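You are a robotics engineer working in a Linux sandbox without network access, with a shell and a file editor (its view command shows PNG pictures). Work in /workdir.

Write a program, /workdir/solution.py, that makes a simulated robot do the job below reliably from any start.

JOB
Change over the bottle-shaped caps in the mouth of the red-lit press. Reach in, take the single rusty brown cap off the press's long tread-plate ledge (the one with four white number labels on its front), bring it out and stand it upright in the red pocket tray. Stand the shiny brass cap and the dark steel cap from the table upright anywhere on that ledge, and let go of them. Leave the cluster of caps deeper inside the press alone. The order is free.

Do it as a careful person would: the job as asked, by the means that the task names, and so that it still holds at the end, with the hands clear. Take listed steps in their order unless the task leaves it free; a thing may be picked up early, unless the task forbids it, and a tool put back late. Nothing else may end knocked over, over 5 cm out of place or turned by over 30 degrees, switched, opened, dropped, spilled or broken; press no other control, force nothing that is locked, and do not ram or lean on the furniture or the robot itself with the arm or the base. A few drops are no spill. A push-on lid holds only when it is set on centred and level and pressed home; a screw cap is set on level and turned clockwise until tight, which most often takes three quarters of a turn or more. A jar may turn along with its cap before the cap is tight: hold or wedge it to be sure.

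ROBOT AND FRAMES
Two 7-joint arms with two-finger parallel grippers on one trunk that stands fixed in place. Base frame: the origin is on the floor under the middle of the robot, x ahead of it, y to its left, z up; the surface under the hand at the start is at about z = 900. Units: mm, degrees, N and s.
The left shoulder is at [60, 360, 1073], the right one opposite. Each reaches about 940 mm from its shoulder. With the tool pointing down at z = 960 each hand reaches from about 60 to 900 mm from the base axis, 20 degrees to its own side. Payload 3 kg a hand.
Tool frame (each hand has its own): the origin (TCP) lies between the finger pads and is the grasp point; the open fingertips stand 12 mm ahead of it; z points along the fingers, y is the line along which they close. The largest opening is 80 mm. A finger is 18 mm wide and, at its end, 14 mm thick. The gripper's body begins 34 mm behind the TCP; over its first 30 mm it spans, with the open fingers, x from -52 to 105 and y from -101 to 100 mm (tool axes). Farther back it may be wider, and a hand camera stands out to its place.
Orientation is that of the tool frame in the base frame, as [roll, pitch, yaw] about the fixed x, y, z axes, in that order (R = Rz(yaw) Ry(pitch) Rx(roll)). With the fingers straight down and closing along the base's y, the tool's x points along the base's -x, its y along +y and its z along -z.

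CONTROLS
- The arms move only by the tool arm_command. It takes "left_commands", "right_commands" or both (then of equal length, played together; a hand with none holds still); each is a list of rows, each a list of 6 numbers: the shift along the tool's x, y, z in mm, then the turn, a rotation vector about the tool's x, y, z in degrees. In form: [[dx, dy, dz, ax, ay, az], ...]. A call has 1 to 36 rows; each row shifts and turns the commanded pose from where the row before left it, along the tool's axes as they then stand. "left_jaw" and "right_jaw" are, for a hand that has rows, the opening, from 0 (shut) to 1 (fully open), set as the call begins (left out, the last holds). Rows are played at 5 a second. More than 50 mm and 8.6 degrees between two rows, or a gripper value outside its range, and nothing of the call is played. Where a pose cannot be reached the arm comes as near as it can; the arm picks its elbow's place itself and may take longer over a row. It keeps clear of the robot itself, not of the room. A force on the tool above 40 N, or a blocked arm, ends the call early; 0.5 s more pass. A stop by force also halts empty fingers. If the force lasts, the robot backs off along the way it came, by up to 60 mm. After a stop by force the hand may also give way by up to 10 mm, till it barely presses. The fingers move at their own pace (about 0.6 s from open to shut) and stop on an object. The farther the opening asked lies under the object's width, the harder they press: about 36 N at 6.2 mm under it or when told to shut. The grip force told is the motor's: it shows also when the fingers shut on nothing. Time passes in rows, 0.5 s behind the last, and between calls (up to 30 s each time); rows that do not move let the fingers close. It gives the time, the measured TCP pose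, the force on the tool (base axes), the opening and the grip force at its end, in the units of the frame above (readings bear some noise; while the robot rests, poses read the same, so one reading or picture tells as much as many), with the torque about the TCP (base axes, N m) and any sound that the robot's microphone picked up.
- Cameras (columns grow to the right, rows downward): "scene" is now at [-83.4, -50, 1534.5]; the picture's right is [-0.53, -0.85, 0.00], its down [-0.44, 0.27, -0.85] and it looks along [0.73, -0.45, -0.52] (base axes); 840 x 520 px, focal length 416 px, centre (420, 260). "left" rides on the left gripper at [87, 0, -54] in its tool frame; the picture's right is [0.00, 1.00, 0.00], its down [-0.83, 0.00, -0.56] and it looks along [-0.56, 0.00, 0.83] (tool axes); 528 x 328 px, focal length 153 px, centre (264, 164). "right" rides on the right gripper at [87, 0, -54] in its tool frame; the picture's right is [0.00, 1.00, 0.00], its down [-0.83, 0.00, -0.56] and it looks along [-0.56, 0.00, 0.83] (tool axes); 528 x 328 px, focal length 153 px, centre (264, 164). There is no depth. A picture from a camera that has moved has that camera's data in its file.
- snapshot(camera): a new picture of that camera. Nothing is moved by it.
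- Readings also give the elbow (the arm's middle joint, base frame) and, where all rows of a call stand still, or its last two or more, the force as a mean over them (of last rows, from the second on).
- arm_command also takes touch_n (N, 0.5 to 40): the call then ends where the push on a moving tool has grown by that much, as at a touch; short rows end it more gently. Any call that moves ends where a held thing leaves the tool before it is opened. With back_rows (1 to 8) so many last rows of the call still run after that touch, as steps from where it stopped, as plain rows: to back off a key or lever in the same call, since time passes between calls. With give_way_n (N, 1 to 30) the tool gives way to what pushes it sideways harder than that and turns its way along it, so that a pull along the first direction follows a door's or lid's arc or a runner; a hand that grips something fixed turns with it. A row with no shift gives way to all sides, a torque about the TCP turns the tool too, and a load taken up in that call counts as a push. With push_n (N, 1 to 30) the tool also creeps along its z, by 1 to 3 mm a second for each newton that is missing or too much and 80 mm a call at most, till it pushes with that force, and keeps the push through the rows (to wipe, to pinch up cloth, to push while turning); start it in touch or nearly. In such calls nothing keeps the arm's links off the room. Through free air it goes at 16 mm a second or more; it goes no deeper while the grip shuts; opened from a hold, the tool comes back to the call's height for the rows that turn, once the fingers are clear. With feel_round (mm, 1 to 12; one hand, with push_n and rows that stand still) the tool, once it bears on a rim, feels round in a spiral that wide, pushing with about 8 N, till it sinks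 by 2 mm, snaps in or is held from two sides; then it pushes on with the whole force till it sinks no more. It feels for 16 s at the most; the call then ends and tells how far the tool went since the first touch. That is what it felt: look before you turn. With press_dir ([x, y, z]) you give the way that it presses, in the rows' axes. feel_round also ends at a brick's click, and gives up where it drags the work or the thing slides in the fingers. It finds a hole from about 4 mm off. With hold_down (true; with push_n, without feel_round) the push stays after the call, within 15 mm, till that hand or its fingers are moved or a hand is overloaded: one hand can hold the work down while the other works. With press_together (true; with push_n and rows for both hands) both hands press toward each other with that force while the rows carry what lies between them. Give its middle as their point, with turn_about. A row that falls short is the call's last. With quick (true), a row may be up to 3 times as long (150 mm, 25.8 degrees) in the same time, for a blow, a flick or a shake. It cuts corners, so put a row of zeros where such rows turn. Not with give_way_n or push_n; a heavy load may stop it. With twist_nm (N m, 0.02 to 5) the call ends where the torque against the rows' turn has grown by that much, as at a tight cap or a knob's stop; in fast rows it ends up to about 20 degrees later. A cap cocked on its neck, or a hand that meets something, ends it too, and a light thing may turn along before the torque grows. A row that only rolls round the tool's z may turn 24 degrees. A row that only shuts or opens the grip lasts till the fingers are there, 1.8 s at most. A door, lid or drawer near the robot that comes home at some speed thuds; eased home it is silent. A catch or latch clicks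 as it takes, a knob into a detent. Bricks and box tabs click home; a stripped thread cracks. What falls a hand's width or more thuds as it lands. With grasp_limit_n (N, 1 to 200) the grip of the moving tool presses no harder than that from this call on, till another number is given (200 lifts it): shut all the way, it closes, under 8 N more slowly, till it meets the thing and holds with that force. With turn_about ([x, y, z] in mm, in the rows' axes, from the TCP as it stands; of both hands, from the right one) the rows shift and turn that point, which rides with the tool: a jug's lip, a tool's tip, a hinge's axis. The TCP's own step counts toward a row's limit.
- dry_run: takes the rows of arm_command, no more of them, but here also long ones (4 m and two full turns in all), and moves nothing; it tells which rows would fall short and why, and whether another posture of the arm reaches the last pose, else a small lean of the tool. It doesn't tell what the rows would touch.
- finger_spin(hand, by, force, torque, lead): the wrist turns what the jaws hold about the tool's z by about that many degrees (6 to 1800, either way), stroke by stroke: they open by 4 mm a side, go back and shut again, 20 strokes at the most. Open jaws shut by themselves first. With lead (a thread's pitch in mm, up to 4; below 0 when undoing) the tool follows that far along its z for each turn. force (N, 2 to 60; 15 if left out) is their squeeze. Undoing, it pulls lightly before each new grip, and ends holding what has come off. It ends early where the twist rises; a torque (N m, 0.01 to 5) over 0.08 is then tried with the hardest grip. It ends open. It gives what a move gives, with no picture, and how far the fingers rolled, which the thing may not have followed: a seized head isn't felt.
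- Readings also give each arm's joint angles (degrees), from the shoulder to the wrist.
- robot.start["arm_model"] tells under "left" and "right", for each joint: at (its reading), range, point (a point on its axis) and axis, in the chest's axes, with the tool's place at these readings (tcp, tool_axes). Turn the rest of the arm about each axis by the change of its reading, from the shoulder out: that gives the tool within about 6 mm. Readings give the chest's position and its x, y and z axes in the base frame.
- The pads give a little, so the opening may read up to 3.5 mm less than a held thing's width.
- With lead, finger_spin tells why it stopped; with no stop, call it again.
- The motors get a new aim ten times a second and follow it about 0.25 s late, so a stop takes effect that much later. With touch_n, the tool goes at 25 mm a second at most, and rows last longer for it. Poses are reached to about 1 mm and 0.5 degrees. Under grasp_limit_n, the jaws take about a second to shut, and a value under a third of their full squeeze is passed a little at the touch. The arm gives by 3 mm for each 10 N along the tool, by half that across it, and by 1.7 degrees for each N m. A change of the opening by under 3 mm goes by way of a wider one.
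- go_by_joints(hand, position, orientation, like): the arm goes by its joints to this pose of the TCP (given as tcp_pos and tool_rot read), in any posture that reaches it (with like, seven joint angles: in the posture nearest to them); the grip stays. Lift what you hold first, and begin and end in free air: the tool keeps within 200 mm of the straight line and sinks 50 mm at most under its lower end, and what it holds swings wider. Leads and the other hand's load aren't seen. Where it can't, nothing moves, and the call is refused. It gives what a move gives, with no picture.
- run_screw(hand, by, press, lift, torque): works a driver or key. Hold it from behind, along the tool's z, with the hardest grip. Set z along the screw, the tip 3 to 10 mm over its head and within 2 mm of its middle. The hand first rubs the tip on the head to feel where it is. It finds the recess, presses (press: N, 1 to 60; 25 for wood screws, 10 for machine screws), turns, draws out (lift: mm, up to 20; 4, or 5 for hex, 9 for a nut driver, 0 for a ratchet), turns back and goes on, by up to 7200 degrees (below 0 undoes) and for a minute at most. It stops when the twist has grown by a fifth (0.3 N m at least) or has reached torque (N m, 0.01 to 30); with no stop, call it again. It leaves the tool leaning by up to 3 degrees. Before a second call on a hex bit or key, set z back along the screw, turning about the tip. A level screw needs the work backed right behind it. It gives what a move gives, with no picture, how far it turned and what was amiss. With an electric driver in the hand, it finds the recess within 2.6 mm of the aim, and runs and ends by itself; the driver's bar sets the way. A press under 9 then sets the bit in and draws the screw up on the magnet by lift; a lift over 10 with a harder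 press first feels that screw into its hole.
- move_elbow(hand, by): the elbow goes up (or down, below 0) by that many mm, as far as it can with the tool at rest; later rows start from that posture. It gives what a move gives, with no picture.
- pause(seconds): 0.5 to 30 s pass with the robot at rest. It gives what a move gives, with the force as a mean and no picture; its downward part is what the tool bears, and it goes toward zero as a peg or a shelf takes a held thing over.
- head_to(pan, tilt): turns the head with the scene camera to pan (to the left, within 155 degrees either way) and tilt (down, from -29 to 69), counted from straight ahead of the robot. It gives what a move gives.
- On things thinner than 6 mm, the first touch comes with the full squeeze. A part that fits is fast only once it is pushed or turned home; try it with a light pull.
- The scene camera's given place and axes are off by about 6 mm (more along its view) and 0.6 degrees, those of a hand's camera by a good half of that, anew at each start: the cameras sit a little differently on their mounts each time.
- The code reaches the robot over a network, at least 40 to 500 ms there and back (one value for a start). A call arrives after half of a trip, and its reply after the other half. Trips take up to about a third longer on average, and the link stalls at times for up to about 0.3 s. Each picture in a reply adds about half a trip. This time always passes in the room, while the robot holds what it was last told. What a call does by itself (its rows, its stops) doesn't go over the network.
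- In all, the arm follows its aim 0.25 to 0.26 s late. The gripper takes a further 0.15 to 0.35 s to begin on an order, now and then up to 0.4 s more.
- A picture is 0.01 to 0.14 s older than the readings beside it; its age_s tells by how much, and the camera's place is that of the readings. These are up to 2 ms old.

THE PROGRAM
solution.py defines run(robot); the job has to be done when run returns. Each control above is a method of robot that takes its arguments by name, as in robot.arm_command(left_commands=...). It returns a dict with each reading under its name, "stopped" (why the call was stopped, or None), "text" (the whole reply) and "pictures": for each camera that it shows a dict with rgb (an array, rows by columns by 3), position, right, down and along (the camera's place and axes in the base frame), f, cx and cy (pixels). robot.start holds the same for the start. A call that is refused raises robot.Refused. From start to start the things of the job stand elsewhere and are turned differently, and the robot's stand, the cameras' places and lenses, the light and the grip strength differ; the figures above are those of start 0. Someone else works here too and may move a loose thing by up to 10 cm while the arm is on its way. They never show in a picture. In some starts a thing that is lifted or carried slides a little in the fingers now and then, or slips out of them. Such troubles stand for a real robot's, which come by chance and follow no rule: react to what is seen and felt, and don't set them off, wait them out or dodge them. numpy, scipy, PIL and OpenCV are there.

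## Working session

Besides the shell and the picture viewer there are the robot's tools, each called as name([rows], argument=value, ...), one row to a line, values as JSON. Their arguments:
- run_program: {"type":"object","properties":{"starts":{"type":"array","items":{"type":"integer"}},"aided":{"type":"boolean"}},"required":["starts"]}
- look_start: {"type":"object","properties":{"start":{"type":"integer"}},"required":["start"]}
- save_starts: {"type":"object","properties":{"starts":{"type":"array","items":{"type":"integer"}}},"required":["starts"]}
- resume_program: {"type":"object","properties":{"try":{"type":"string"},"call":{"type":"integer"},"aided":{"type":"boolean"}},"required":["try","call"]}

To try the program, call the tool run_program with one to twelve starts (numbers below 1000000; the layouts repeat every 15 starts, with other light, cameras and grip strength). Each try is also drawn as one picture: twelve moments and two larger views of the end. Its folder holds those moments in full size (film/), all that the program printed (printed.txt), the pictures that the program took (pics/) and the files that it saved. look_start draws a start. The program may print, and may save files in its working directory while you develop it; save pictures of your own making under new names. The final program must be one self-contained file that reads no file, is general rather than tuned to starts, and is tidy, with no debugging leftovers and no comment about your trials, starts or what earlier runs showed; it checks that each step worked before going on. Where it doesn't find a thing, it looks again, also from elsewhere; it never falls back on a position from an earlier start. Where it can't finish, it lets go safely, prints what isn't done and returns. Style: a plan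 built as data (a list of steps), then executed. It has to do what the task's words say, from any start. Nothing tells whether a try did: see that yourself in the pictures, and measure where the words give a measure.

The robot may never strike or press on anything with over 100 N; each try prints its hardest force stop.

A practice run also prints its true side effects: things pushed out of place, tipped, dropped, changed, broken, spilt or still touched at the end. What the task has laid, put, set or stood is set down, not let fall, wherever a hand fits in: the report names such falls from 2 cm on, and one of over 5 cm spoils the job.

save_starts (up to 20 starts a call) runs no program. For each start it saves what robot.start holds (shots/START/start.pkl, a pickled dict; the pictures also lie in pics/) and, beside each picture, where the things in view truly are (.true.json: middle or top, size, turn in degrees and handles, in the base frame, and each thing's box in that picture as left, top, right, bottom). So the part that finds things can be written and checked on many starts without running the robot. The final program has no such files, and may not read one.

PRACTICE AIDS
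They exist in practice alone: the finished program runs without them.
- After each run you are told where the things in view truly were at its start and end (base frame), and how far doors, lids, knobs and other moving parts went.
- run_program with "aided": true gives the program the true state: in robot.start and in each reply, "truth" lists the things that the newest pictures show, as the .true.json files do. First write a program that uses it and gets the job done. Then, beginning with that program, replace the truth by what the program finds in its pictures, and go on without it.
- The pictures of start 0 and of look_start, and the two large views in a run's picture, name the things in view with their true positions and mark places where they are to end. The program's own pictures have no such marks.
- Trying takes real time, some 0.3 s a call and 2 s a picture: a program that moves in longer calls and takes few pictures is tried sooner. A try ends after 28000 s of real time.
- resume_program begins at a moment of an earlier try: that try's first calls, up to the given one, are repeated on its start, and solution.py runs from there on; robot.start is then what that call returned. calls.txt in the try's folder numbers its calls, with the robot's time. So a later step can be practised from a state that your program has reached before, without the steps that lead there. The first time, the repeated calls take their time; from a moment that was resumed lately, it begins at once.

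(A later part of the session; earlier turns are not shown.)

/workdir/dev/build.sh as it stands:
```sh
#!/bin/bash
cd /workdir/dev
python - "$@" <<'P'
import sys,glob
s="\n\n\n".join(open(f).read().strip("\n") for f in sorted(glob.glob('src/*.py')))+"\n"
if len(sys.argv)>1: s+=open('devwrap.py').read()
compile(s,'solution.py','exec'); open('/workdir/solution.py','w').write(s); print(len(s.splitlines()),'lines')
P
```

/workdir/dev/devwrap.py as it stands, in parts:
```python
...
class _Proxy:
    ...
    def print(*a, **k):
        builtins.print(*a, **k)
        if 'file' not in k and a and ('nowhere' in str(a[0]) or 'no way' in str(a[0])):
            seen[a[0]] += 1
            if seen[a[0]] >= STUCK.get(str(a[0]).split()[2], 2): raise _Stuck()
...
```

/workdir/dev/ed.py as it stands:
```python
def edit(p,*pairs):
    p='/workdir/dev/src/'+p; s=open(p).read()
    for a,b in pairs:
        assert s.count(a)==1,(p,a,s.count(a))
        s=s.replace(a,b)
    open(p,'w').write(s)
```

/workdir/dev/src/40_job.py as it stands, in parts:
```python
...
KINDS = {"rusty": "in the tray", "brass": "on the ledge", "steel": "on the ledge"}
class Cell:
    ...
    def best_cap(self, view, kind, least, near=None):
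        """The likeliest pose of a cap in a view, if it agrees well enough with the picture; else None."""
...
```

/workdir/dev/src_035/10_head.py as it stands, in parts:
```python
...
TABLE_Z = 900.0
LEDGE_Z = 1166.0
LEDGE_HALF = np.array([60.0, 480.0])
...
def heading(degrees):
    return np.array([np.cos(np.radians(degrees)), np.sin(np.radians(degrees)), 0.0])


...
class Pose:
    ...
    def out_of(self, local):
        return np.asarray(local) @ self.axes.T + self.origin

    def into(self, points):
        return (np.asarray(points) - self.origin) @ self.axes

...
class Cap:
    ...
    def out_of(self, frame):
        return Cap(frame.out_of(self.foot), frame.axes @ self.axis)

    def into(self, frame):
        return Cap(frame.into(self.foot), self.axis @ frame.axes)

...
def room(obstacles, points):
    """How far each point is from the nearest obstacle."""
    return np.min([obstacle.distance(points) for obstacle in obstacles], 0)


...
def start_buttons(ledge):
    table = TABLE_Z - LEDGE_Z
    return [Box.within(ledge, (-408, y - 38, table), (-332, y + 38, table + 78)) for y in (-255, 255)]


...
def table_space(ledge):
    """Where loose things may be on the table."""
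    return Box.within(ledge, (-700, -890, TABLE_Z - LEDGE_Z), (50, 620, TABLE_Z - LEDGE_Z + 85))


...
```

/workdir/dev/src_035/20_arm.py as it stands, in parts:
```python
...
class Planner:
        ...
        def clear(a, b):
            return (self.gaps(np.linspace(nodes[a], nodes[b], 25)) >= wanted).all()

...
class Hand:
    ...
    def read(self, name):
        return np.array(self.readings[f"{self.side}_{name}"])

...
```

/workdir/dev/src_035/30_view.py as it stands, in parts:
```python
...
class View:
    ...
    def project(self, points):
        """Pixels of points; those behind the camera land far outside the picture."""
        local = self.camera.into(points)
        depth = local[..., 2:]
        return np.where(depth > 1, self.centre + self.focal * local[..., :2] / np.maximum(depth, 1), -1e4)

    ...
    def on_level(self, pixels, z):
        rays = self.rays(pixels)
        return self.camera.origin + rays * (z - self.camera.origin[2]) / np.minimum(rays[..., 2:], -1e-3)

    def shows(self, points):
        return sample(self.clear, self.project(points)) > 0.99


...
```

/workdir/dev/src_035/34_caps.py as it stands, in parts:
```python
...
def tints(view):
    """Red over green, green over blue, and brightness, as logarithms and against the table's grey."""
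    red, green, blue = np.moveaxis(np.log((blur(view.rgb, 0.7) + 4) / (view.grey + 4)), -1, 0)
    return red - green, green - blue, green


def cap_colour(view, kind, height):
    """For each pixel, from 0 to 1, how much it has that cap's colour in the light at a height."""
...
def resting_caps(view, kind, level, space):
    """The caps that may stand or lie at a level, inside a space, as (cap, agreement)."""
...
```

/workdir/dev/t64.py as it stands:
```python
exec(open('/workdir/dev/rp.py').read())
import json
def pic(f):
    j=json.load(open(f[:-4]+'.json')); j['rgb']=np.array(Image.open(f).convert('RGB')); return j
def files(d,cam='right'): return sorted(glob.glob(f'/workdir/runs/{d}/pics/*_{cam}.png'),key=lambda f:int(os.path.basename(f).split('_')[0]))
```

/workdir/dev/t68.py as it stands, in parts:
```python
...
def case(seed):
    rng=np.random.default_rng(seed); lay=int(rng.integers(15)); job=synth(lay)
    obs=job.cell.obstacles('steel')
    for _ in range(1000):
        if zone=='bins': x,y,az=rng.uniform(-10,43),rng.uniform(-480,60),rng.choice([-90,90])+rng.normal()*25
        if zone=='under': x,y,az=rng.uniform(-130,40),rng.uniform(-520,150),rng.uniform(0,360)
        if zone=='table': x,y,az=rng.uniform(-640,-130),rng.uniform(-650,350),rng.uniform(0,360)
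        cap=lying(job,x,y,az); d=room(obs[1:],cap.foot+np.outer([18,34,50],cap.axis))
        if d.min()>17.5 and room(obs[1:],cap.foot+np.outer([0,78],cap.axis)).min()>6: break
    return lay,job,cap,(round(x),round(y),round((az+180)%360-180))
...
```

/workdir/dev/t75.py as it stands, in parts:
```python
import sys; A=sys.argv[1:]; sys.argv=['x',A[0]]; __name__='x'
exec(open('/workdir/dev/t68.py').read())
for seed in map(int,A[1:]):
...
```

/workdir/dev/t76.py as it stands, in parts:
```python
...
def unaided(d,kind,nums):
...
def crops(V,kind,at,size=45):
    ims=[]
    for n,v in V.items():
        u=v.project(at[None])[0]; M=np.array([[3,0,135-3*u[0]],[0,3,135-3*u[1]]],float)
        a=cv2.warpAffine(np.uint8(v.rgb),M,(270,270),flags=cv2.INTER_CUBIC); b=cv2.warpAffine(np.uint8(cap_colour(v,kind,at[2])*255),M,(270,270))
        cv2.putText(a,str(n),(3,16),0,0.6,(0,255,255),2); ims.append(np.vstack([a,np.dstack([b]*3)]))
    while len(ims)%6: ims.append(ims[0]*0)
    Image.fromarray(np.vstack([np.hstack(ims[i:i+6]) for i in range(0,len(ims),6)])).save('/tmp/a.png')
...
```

View /tmp/a.png

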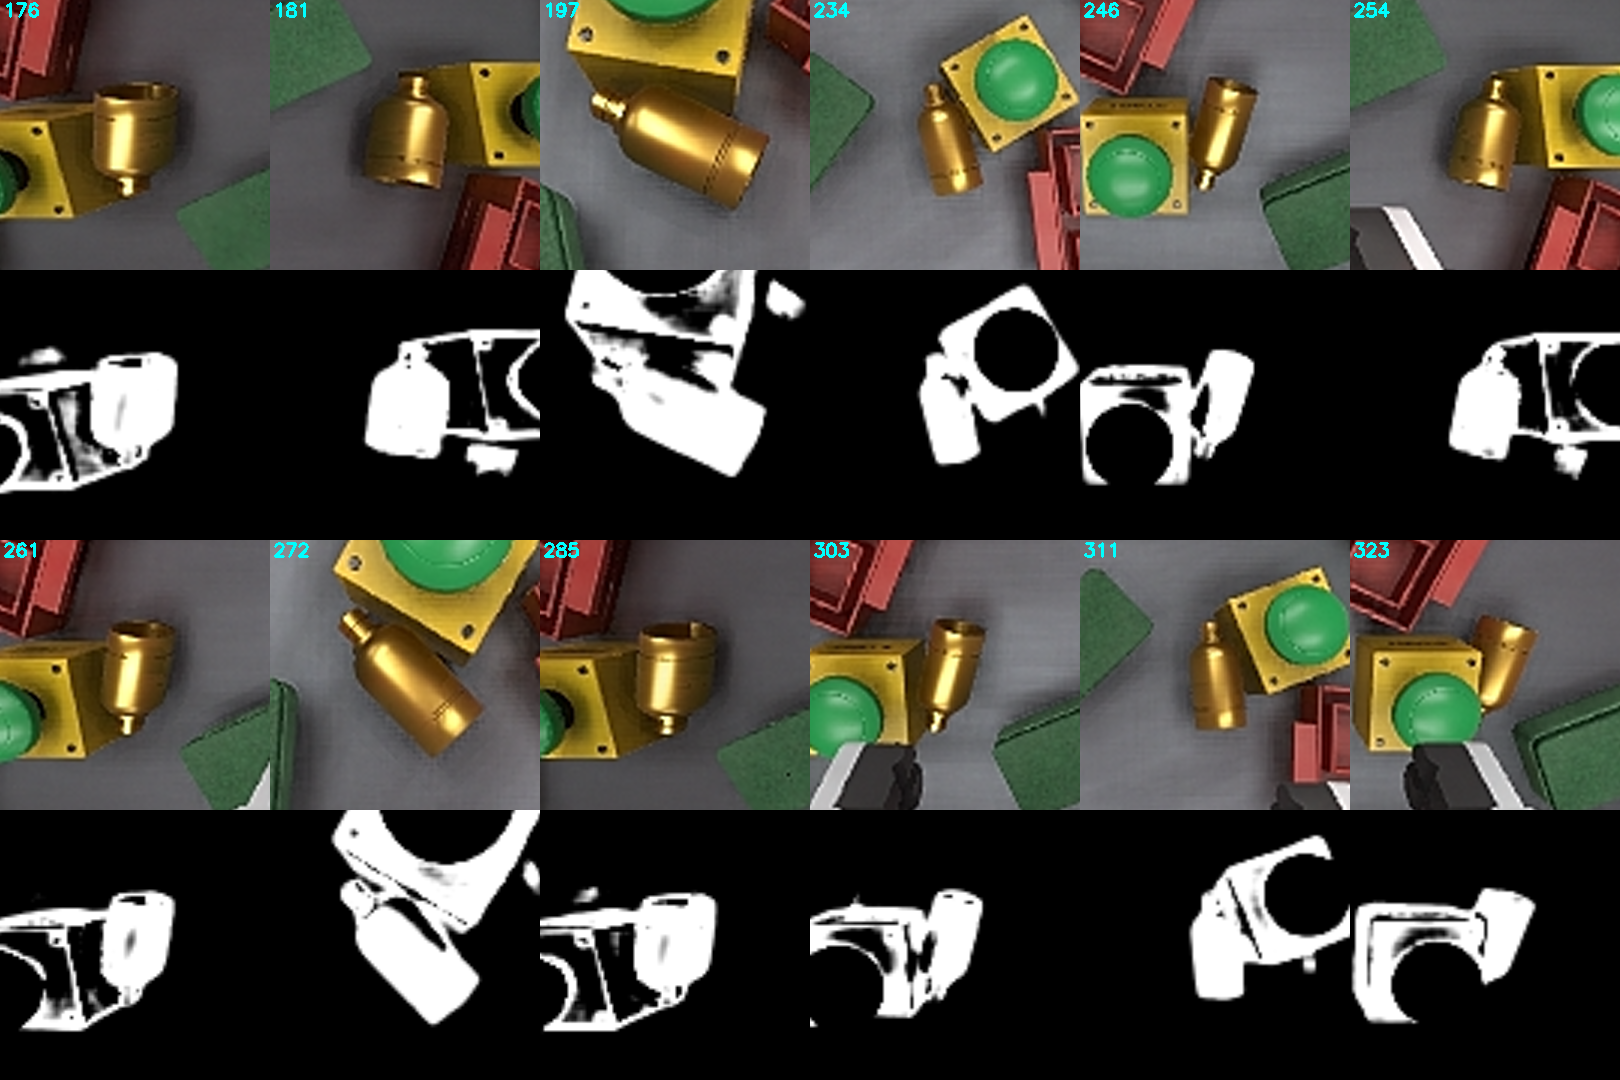

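```bash
cd /workdir/dev; export OMP_NUM_THREADS=1; sed -n 1,66p src/30_view.py; cat > t77.py <<'E'
import sys; sys.argv=['x']
exec(open('/workdir/dev/t76.py').read())
def hull(v,pts):
    m=np.zeros(v.rgb.shape[:2],np.uint8); cv2.fillConvexPoly(m,cv2.convexHull(np.int32(v.project(pts).round())),1); return m
for d in sorted(glob.glob('/workdir/runs/035_*'))+sorted(glob.glob('/workdir/runs/027_*')):
    d=os.path.basename(d); lay=int(d[9:])%15; F=files(d,'left' if lay==6 else 'right'); ns=[int(os.path.basename(f).split('_')[0]) for f in F[1:5]]
    try: job,V=unaided(d,'brass',ns)
    except Exception as e: print(d,'skip'); continue
    B=[];C=[]
    for v in V.values():
        red,yel,bri=tints(v); col=cap_colour(v,'brass',900)>0.5
        b=start_buttons(job.cell.ledge)[0]; pts=b.centre.out_of(np.array(list(product((-1,1),repeat=3)))*b.half)
        if not v.shows(pts).any(): continue
        m=hull(v,pts)>0; B.append(np.c_[red[m&col],yel[m&col]])
        c=job.cell.best_cap(v,'brass',0.7)
        if c:
            k=hull(v,np.array([c.foot+h*c.axis+15*heading(a) for h in (3,50) for a in range(0,360,30)]))>0; C.append(np.c_[red[k&col&~m],yel[k&col&~m]])
    if not C: continue
    B=np.vstack(B);C=np.vstack(C); f=lambda X:np.percentile(X[:,0]/X[:,1],[2,10,50,90,98]).round(2)
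    print(d,'box r/y',f(B),'y',np.median(B[:,1]).round(2),' brass',f(C),'y',np.median(C[:,1]).round(2))
E
python t77.py
```

```text
# ---------------------------------------------------------------- pictures

class View:
    """A picture, its camera, and what of it the gripper hides.

    mount is the camera's error on its mount: a shift and a turn in the camera's own axes.
    grey is the colour in which the camera shows the table.
    """

    def __init__(self, picture, opening=None, mount=np.zeros(6), grey=np.full(3, 110.0)):
        self.grey = grey
        self.rgb = np.asarray(picture["rgb"], np.float32)[..., :3]
        axes = np.column_stack([picture["right"], picture["down"], picture["along"]])
        self.nominal = Pose(np.array(picture["position"], float), Rotation.from_matrix(axes).as_matrix())
        self.focal = picture["f"]
        self.centre = np.array([picture["cx"], picture["cy"]]) - 0.5
        self.remount(mount)
        self.clear = np.ones(self.rgb.shape[:2], np.float32)
        self.murky = self.glow = np.zeros_like(self.clear)
        if opening is not None:
            self.hide_gripper(opening)

    def remount(self, mount):
        self.mount = np.array(mount)
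        turn = Rotation.from_rotvec(mount[3:], degrees=True).as_matrix()
        self.camera = Pose(self.nominal.out_of(mount[:3]), self.nominal.axes @ turn)

    def hide_gripper(self, opening):
        tool = Pose(self.nominal.out_of(HAND_CAMERA.into(np.zeros(3))), self.nominal.axes @ HAND_CAMERA.axes.T)
        margin = 1.0 if self.mount.any() else 4.0
        for side in (-1, 1):
            for sections in zip(FINGER, FINGER[1:]):
                self.hide(tool.out_of([(x * (wide + margin), side * (opening / 2 + y), z)
                                       for z, inner, outer, wide in sections
                                       for x in (-1, 1) for y in (inner - margin, outer + margin)]))
        palm_edge = self.project(tool.out_of([31 + margin, 0, -40]))[1]
        self.clear[int(palm_edge):] = 0

    def hide(self, points):
        cv2.fillConvexPoly(self.clear, cv2.convexHull(np.round(self.project(points)).astype(np.int32)), 0)

    def mark_press(self, ledge):
        """Marks the table in the press's red glow, and the murky inside of the press, which has the colours of caps."""
        pixels = np.moveaxis(np.indices(self.clear.shape)[::-1], 0, -1)
        level = LEDGE_Z if self.camera.origin[2] > LEDGE_Z else TABLE_Z
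        self.murky = np.float32(ledge.into(self.on_level(pixels, level))[..., 0] > LEDGE_HALF[0] + 4)
        self.glow = np.float32(ledge.into(self.on_level(pixels, TABLE_Z))[..., 0] > -GLOW_REACH)

    def project(self, points):
        """Pixels of points; those behind the camera land far outside the picture."""
        local = self.camera.into(points)
        depth = local[..., 2:]
        return np.where(depth > 1, self.centre + self.focal * local[..., :2] / np.maximum(depth, 1), -1e4)

    def rays(self, pixels):
        flat = (np.asarray(pixels, float) - self.centre) / self.focal
        return np.concatenate([flat, np.ones_like(flat[..., :1])], -1) @ self.camera.axes.T

    def on_level(self, pixels, z):
        rays = self.rays(pixels)
        return self.camera.origin + rays * (z - self.camera.origin[2]) / np.minimum(rays[..., 2:], -1e-3)

    def shows(self, points):
        return sample(self.clear, self.project(points)) > 0.99


035_start424 box r/y [0.08 0.17 0.22 0.32 0.39] y 0.89  brass [0.25 0.3  0.46 0.79 0.89] y 0.92
035_start425 box r/y [-0.02  0.15  0.22  0.31  0.39] y 0.9  brass [0.25 0.29 0.37 0.52 0.59] y 0.86
035_start426 box r/y [0.07 0.14 0.19 0.27 0.34] y 0.92  brass [0.2  0.28 0.43 0.77 0.84] y 0.87
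035_start427 box r/y [0.05 0.17 0.23 0.32 0.41] y 0.87  brass [0.22 0.28 0.39 0.63 0.77] y 0.87
035_start428 box r/y [0.05 0.14 0.19 0.31 0.39] y 0.89  brass [0.16 0.26 0.35 0.48 0.58] y 0.86
035_start429 box r/y [0.01 0.15 0.23 0.36 0.48] y 0.8  brass [0.23 0.29 0.37 0.49 0.57] y 0.88
035_start430 box r/y [0.06 0.15 0.2  0.3  0.37] y 0.84  brass [0.15 0.25 0.35 0.51 0.63] y 0.88
035_start431 box r/y [0.01 0.15 0.19 0.29 0.38] y 0.87  brass [0.19 0.26 0.34 0.48 0.63] y 0.86
035_start432 box r/y [-0.    0.15  0.22  0.35  0.58] y 0.9  brass [0.24 0.29 0.41 0.61 0.73] y 0.89
035_start433 box r/y [0.04 0.15 0.2  0.3  0.38] y 0.87  brass [0.14 0.25 0.39 0.67 0.82] y 0.87
035_start434 box r/y [-0.01  0.15  0.23  0.35  0.51] y 0.94  brass [0.24 0.31 0.47 0.75 0.86] y 0.9
035_start435 box r/y [0.01 0.15 0.23 0.33 0.42] y 0.89  brass [0.2  0.29 0.47 0.76 0.84] y 0.89
027_start412 box r/y [0.04 0.15 0.21 0.31 0.4 ] y 0.88  brass [0.25 0.28 0.38 0.61 0.78] y 0.85
027_start413 box r/y [0.03 0.15 0.21 0.32 0.42] y 0.85  brass [0.2  0.25 0.34 0.47 0.57] y 0.87
027_start414 box r/y [-0.01  0.15  0.23  0.34  0.44] y 0.85  brass [0.27 0.3  0.39 0.51 0.57] y 0.92
027_start415 box r/y [0.03 0.15 0.19 0.26 0.32] y 0.89  brass [0.22 0.26 0.32 0.44 0.54] y 0.91
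027_start416 box r/y [0.01 0.14 0.18 0.27 0.36] y 0.88  brass [0.19 0.26 0.35 0.53 0.66] y 0.87
027_start417 box r/y [-0.    0.15  0.23  0.38  0.65] y 0.92  brass [0.2  0.29 0.43 0.72 0.84] y 0.87
027_start418 box r/y [0.03 0.16 0.21 0.33 0.4 ] y 0.87  brass [0.16 0.26 0.39 0.61 0.78] y 0.84
027_start419 box r/y [0.   0.15 0.21 0.31 0.44] y 0.95  brass [0.24 0.3  0.48 0.82 0.9 ] y 0.87
027_start420 box r/y [0.01 0.14 0.23 0.33 0.41] y 0.92  brass [0.23 0.31 0.48 0.81 0.92] y 0.87
027_start421 box r/y [0.05 0.15 0.21 0.31 0.37] y 0.82  brass [0.21 0.29 0.4  0.65 0.79] y 0.86
027_start422 box r/y [0.02 0.16 0.21 0.31 0.38] y 0.83  brass [0.2  0.27 0.34 0.49 0.58] y 0.9
027_start423 box r/y [-0.03  0.14  0.21  0.33  0.42] y 0.89  brass [0.2  0.28 0.34 0.42 0.48] y 0.85
```

```bash
cd /workdir/dev; export OMP_NUM_THREADS=1; cat > /tmp/e.py <<'E'
exec(open('/workdir/dev/ed.py').read())
edit('30_view.py',
('''        """Marks the table in the press's red glow, and the murky inside of the press, which has the colours of caps."""
''','''        """Marks the table in the press's red glow, and as murky what has the colours of caps.

        That is the inside of the press, and the yellow boxes of its start buttons.
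        """
'''),
('''        self.murky = np.float32(ledge.into(self.on_level(pixels, level))[..., 0] > LEDGE_HALF[0] + 4)
''','''        murky = ledge.into(self.on_level(pixels, level))[..., 0] > LEDGE_HALF[0] + 4
        for height in (1, 25, 50):
            murky |= room(start_buttons(ledge), self.on_level(pixels, TABLE_Z + height)) < 0
        self.murky = np.float32(murky)
'''))
E
python /tmp/e.py; sed -i 's/np.uint8(cap_colour(v,kind,at\[2\])\*255)/np.uint8(cap_colour(v,kind,at[2])*(195-100*v.murky)+60*v.murky)/' t76.py; python t76.py
```

```text
176 [([-395.0, -194.0], [0.0, 0.0, 1.0], np.float64(0.72)), ([-379.0, -197.0], [1.0, -0.2, 0.0], np.float64(0.77)), ([-383.0, -196.0], [-0.9, 0.4, 0.0], np.float64(0.75))]
181 [([-399.0, -198.0], [0.0, 0.0, 1.0], np.float64(0.65)), ([-381.0, -198.0], [1.0, -0.2, 0.0], np.float64(0.74)), ([-390.0, -196.0], [-1.0, 0.3, 0.0], np.float64(0.7)), ([-399.0, -190.0], [0.0, 0.0, 1.0], np.float64(0.74)), ([-396.0, -206.0], [0.4, 0.9, 0.0], np.float64(0.68)), ([-399.0, -207.0], [-0.4, -0.9, 0.0], np.float64(0.73))]
197 [([-394.0, -190.0], [0.0, 0.0, 1.0], np.float64(0.6)), ([-384.0, -197.0], [1.0, -0.2, 0.0], np.float64(0.77)), ([-387.0, -196.0], [-0.9, 0.4, 0.0], np.float64(0.73))]
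234 [([-390.0, -197.0], [0.0, 0.0, 1.0], np.float64(0.57)), ([-383.0, -199.0], [1.0, -0.3, 0.0], np.float64(0.82)), ([-384.0, -200.0], [-0.9, 0.4, 0.0], np.float64(0.79))]
246 [([-393.0, -198.0], [0.0, 0.0, 1.0], np.float64(0.65)), ([-382.0, -199.0], [1.0, -0.3, 0.0], np.float64(0.81)), ([-388.0, -197.0], [-0.9, 0.4, 0.0], np.float64(0.78))]
254 [([-393.0, -192.0], [0.0, 0.0, 1.0], np.float64(0.59)), ([-382.0, -197.0], [1.0, -0.2, 0.0], np.float64(0.76)), ([-390.0, -195.0], [-0.9, 0.4, 0.0], np.float64(0.71)), ([-401.0, -202.0], [0.0, 0.0, 1.0], np.float64(0.61)), ([-394.0, -249.0], [0.9, 0.5, 0.0], np.float64(0.45)), ([-398.0, -245.0], [-0.8, -0.6, 0.0], np.float64(0.52))]
261 [([-394.0, -189.0], [0.0, 0.0, 1.0], np.float64(0.67)), ([-380.0, -196.0], [1.0, -0.2, 0.0], np.float64(0.81)), ([-389.0, -194.0], [-0.9, 0.4, 0.0], np.float64(0.78))]
272 [([-390.0, -196.0], [0.0, 0.0, 1.0], np.float64(0.56)), ([-382.0, -199.0], [1.0, -0.3, 0.0], np.float64(0.79)), ([-384.0, -199.0], [-0.9, 0.4, 0.0], np.float64(0.76))]
285 [([-394.0, -192.0], [0.0, 0.0, 1.0], np.float64(0.69)), ([-379.0, -196.0], [1.0, -0.2, 0.0], np.float64(0.8)), ([-385.0, -194.0], [-0.9, 0.5, 0.0], np.float64(0.76))]
303 [([-396.0, -191.0], [0.0, 0.0, 1.0], np.float64(0.7)), ([-382.0, -196.0], [1.0, -0.2, 0.0], np.float64(0.84)), ([-389.0, -195.0], [-0.9, 0.4, 0.0], np.float64(0.8))]
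311 [([-389.0, -195.0], [0.0, 0.0, 1.0], np.float64(0.59)), ([-383.0, -198.0], [1.0, -0.2, 0.0], np.float64(0.8)), ([-386.0, -199.0], [-0.9, 0.4, 0.0], np.float64(0.77))]
323 [([-401.0, -204.0], [0.0, 0.0, 1.0], np.float64(0.7)), ([-386.0, -193.0], [1.0, -0.0, 0.0], np.float64(0.82)), ([-398.0, -193.0], [-1.0, 0.0, 0.0], np.float64(0.78))]
```

View /tmp/a.png

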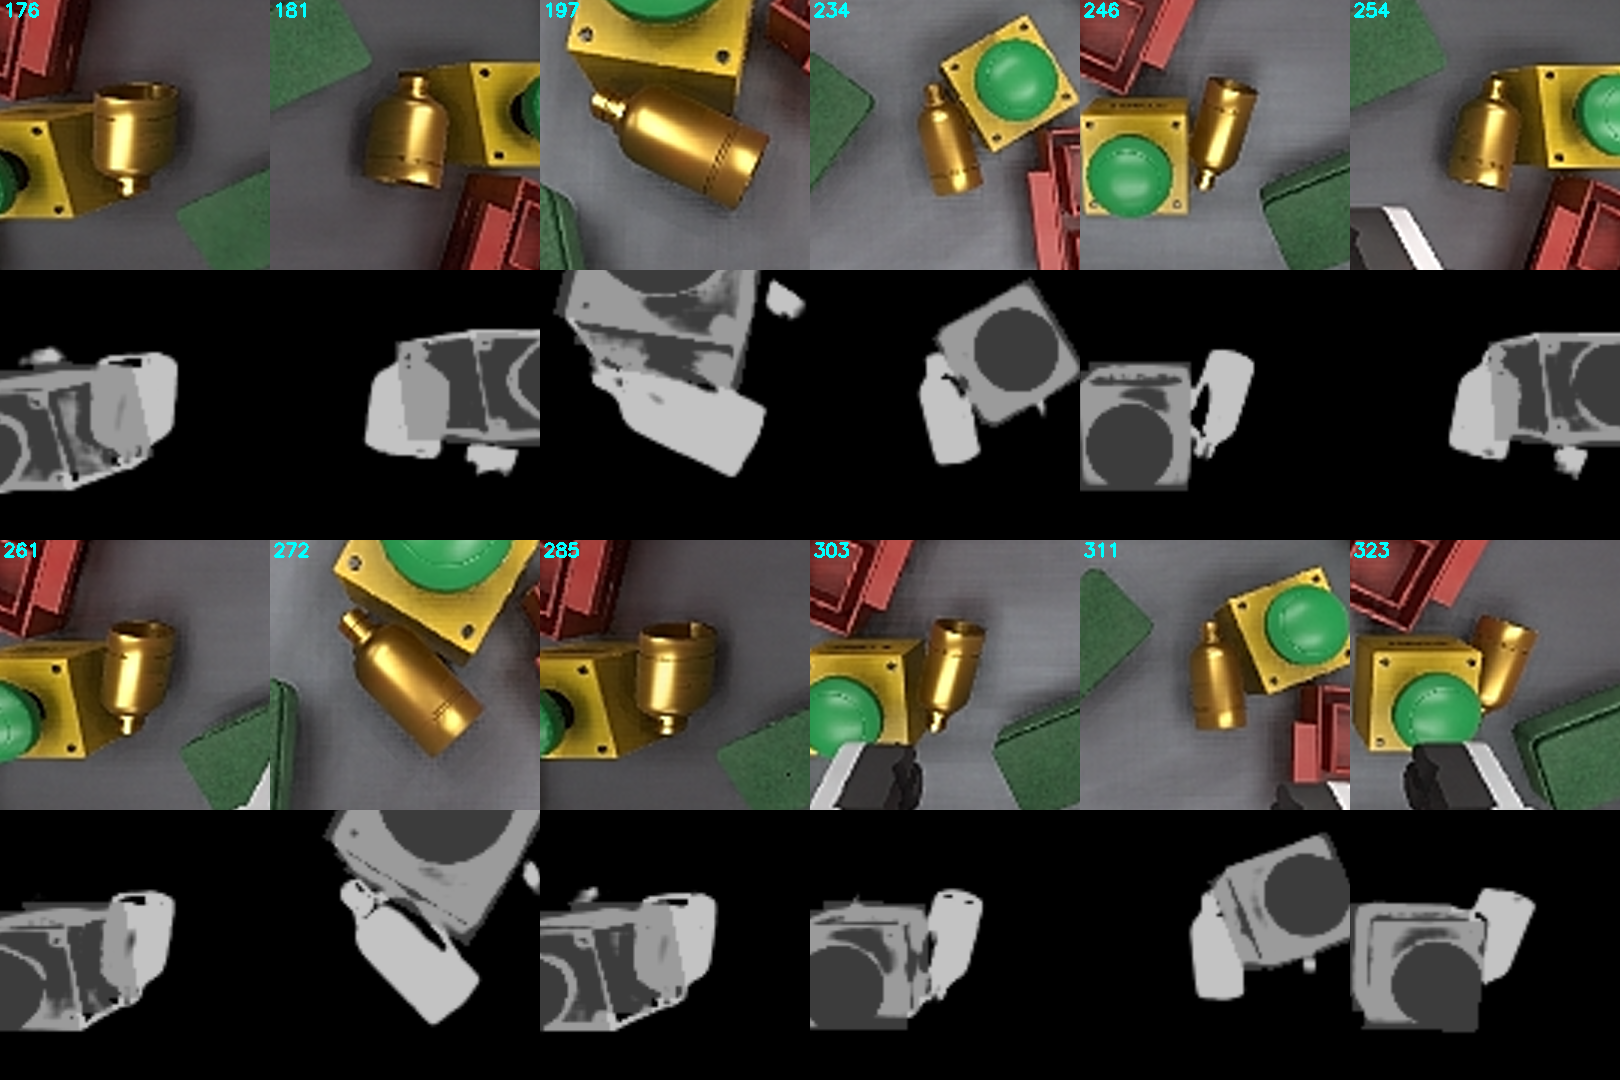

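```bash
cd /workdir/dev; export OMP_NUM_THREADS=1; cat > t78.py <<'E'
import sys; sys.argv=['x']
exec(open('/workdir/dev/t76.py').read())
def one(d):
    job,V=unaided(d,'brass',range(1,110)); L=job.cell.ledge; out=[]; tot=0
    for n,v in V.items():
        new=v.murky; pixels=np.moveaxis(np.indices(v.clear.shape)[::-1],0,-1)
        old=np.float32(L.into(v.on_level(pixels,LEDGE_Z if v.camera.origin[2]>LEDGE_Z else TABLE_Z))[...,0]>64)
        if (old==new).all(): continue
        for kind in KINDS:
            r=[]
            for m in (old,new): v.murky=m; r.append(job.cell.best_cap(v,kind,0.6))
            tot+=r[0] is not None
            if (r[0] is None)!=(r[1] is None) or (r[0] and (np.linalg.norm(r[0].middle-r[1].middle)>3 or r[0].axis@r[1].axis<0.9)):
                out.append(f'{d} {n} {kind} '+' -> '.join('None' if c is None else f'{L.into(c.middle).round()} {c.axis.round(1)}' for c in r))
    return out+[f'{d} {tot} sightings']
import multiprocessing as mp
with mp.Pool(2) as p:
    for o in p.map(one,[f'035_start{n}' for n in (424,425,428,429,430,432,434,435)],1): print('\n'.join(o))
E
timeout 280 python t78.py
python - <<'E'
s=open('/workdir/dev/t68.py').read()
s=s.replace("        if zone=='table':","        if zone=='button': x,y,az=rng.uniform(-450,-290),rng.uniform(-340,-170),rng.uniform(0,360)\n        if zone=='table':")
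open('/workdir/dev/t68.py','w').write(s)
E
timeout 280 python t68.py button 0 40
```

```text
035_start424 21 sightings
035_start425 45 rusty None -> [-397. -321. -248.] [-0.9  0.4  0. ]
035_start425 23 sightings
035_start428 24 sightings
035_start429 30 sightings
035_start430 19 sightings
035_start432 24 sightings
035_start434 33 sightings
035_start435 29 sightings
Counter({'grasp': 24, 'push-axial tilt35': 7, 'rake-axial tilt0': 2, 'rake-axial tilt50': 2, 'rake tilt45': 1, 'rake tilt35': 1, 'rake tilt54': 1, 'rake-axial tilt60': 1, 'rake-axial tilt45': 1}) cpu mean 4.275 max 8
(1, 7, (-431, -234, -80), 'rake-axial tilt0', 6)
(12, 9, (-302, -190, 23), 'rake-axial tilt50', 6)
(23, 0, (-363, -195, -22), 'rake-axial tilt50', 7)
(36, 5, (-310, -298, 51), 'rake-axial tilt0', 6)
(37, 2, (-429, -220, 69), 'rake-axial tilt60', 6)
(38, 3, (-419, -328, 84), 'rake-axial tilt45', 5)
```

```bash
cd /workdir/dev; export OMP_NUM_THREADS=1; cat > t79.py <<'E'
import sys; sys.argv=['x']
exec(open('/workdir/dev/t76.py').read())
job,V=unaided('035_start425','rusty',range(1,70)); at=job.cell.ledge.out_of([-397,-321,-248])
V={n:v for n,v in V.items() if v.shows([at])[0]}
for n,v in V.items(): print(n,[(round(a,2)) for c,a in resting_caps(v,'rusty',TABLE_Z,table_space(job.cell.ledge)) if np.linalg.norm(c.middle-at)<50])
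crops(dict(list(V.items())[-12:]),'rusty',at)
E
python t79.py; sed -n 168,186p ../runs/035_start429/calls.txt | tr '\n' ';'; cat ../runs/035_start429/pics/176_right.json | head -c 600
```

```text
7 []
11 []
16 []
19 []
28 []
45 [np.float64(0.43), np.float64(0.61), np.float64(0.6)]
59 []
64 []
168 307.0 s go_by_joints;169 308.2 s pause;170 308.4 s snapshot;171 311.8 s go_by_joints;172 313.0 s pause;173 313.2 s snapshot;174 317.0 s go_by_joints;175 318.2 s pause;176 318.4 s snapshot;177 321.4 s go_by_joints;178 324.1 s go_by_joints;179 326.8 s go_by_joints;180 327.8 s go_by_joints;181 329.0 s pause;182 329.1 s snapshot;183 330.6 s arm_command;184 332.3 s arm_command;185 334.6 s go_by_joints;186 335.8 s pause;{"position": [362.2, 127.6, 1230.4], "right": [0.0022, 1.0, -0.001], "down": [0.9846, -0.0019, 0.1752], "along": [0.1752, -0.0013, -0.9846], "f": 153.2, "cx": 264.0, "cy": 164.0, "age_s": 0.014}
```

View /tmp/a.png

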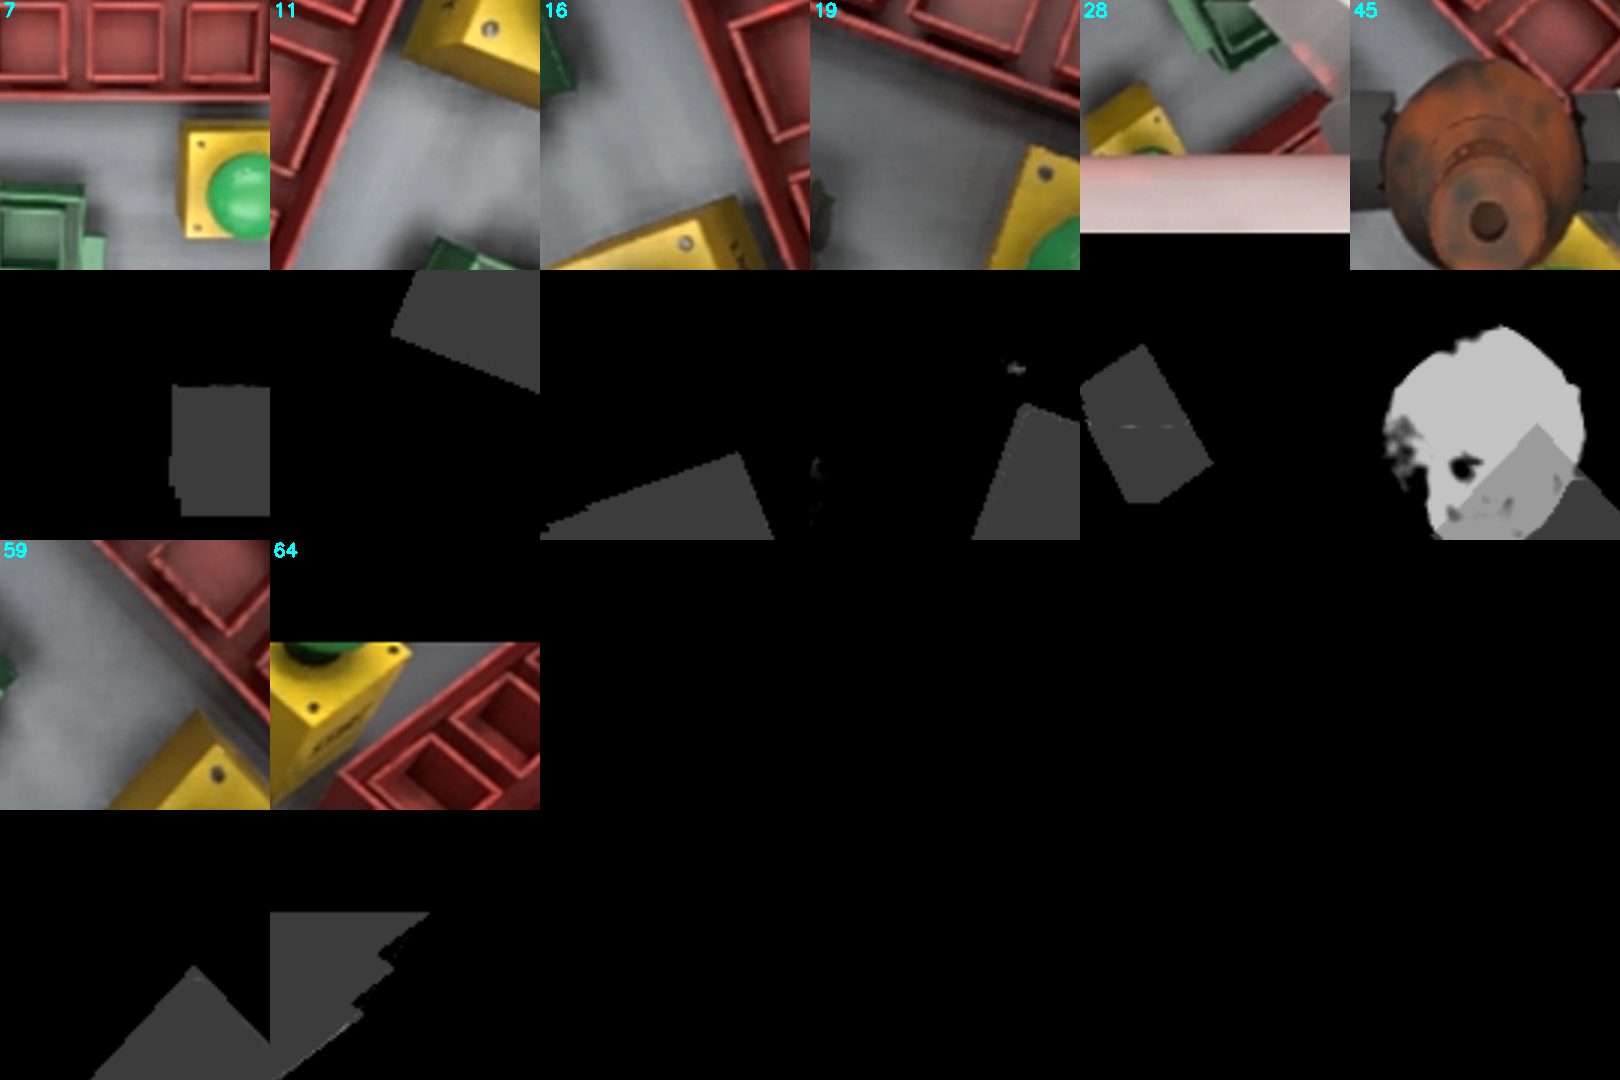

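```bash
cd /workdir/dev; ./build.sh dev
```

```text
1919 lines
```

resume_program(try="035_start429", call=176, aided=true)

```text
start 429: the program ran to its end; ended at 643 s after 170 calls; force stops 0; side effects: none; picture: runs/036_start429/film.png
truly, at the start (base frame, mm): rusty cap middle [868.0, -413.0, 1205.0], turned 14.0 degrees; pocket tray middle [338.0, -424.0, 915.0], turned 65.0 degrees; brass master cap middle [342.0, -233.0, 939.0], turned -124.0 degrees; tread plate ledge top [855.0, -100.0, 1166.0], turned -90.0 degrees; stock steel cap middle [360.0, -116.0, 939.0], turned -139.0 degrees; left start button middle [485.0, 155.0, 962.0], slid to -0.0 (shut 0.0, open 4.0)
truly, at the end (base frame, mm): rusty cap middle [341.0, -495.0, 945.0], turned -116.0 degrees; pocket tray middle [338.0, -424.0, 915.0], turned 65.0 degrees; brass master cap middle [826.0, -198.0, 1205.0], turned 174.0 degrees; tread plate ledge top [855.0, -100.0, 1166.0], turned -90.0 degrees; stock steel cap middle [825.0, -348.0, 1205.0], turned -78.0 degrees; right start button middle [485.0, -355.0, 962.0], slid to -0.0 (shut 0.0, open 4.0); scouring sponge middle [532.0, -212.0, 916.0]; pocket tray middle [549.0, -560.0, 915.0], turned -93.0 degrees
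truly, parts that move: left start button slides from 0 (shut) to 4 (open) mm: -0 at the start, -0 to -0 on the way, -0 at the end; right start button slides from 0 (shut) to 4 (open) mm: -0 at the start, -0 to -0 on the way, -0 at the end; gauge plunger slides from 0 (shut) to 32 (open) mm: -0 at the start, -0 to -0 on the way, -0 at the end; parts scale tare button slides from 0 (shut) to 2 (open) mm: -0 at the start, -0 to -0 on the way, -0 at the end; right pin carriage slides from 0 (shut) to 485 (open) mm: 215 at the start, 215 to 215 on the way, 215 at the end; left pin carriage slides from 0 (shut) to 485 (open) mm: 0 at the start, 0 to 0 on the way, 0 at the end
stand the brass cap on the ledge: the cap slid in the fingers
All three caps stand in their places.
cpu 54 clock 642.9
```

```bash
cd /workdir/dev && cat build.sh && ./build.sh && wc -l ../solution.py && awk 'length>120' ../solution.py | head && diff ../solution.py solution_035.py
```

```text
#!/bin/bash
cd /workdir/dev
python - "$@" <<'P'
import sys,glob
s="\n\n\n".join(open(f).read().strip("\n") for f in sorted(glob.glob('src/*.py')))+"\n"
if len(sys.argv)>1: s+=open('devwrap.py').read()
compile(s,'solution.py','exec'); open('/workdir/solution.py','w').write(s); print(len(s.splitlines()),'lines')
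P
1878 lines
1878 ../solution.py
565,568c565
<         """Marks the table in the press's red glow, and as murky what has the colours of caps.
< 
<         That is the inside of the press, and the yellow boxes of its start buttons.
<         """
---
>         """Marks the table in the press's red glow, and the murky inside of the press, which has the colours of caps."""
571,574c568
<         murky = ledge.into(self.on_level(pixels, level))[..., 0] > LEDGE_HALF[0] + 4
<         for height in (1, 25, 50):
<             murky |= room(start_buttons(ledge), self.on_level(pixels, TABLE_Z + height)) < 0
<         self.murky = np.float32(murky)
---
>         self.murky = np.float32(ledge.into(self.on_level(pixels, level))[..., 0] > LEDGE_HALF[0] + 4)
```

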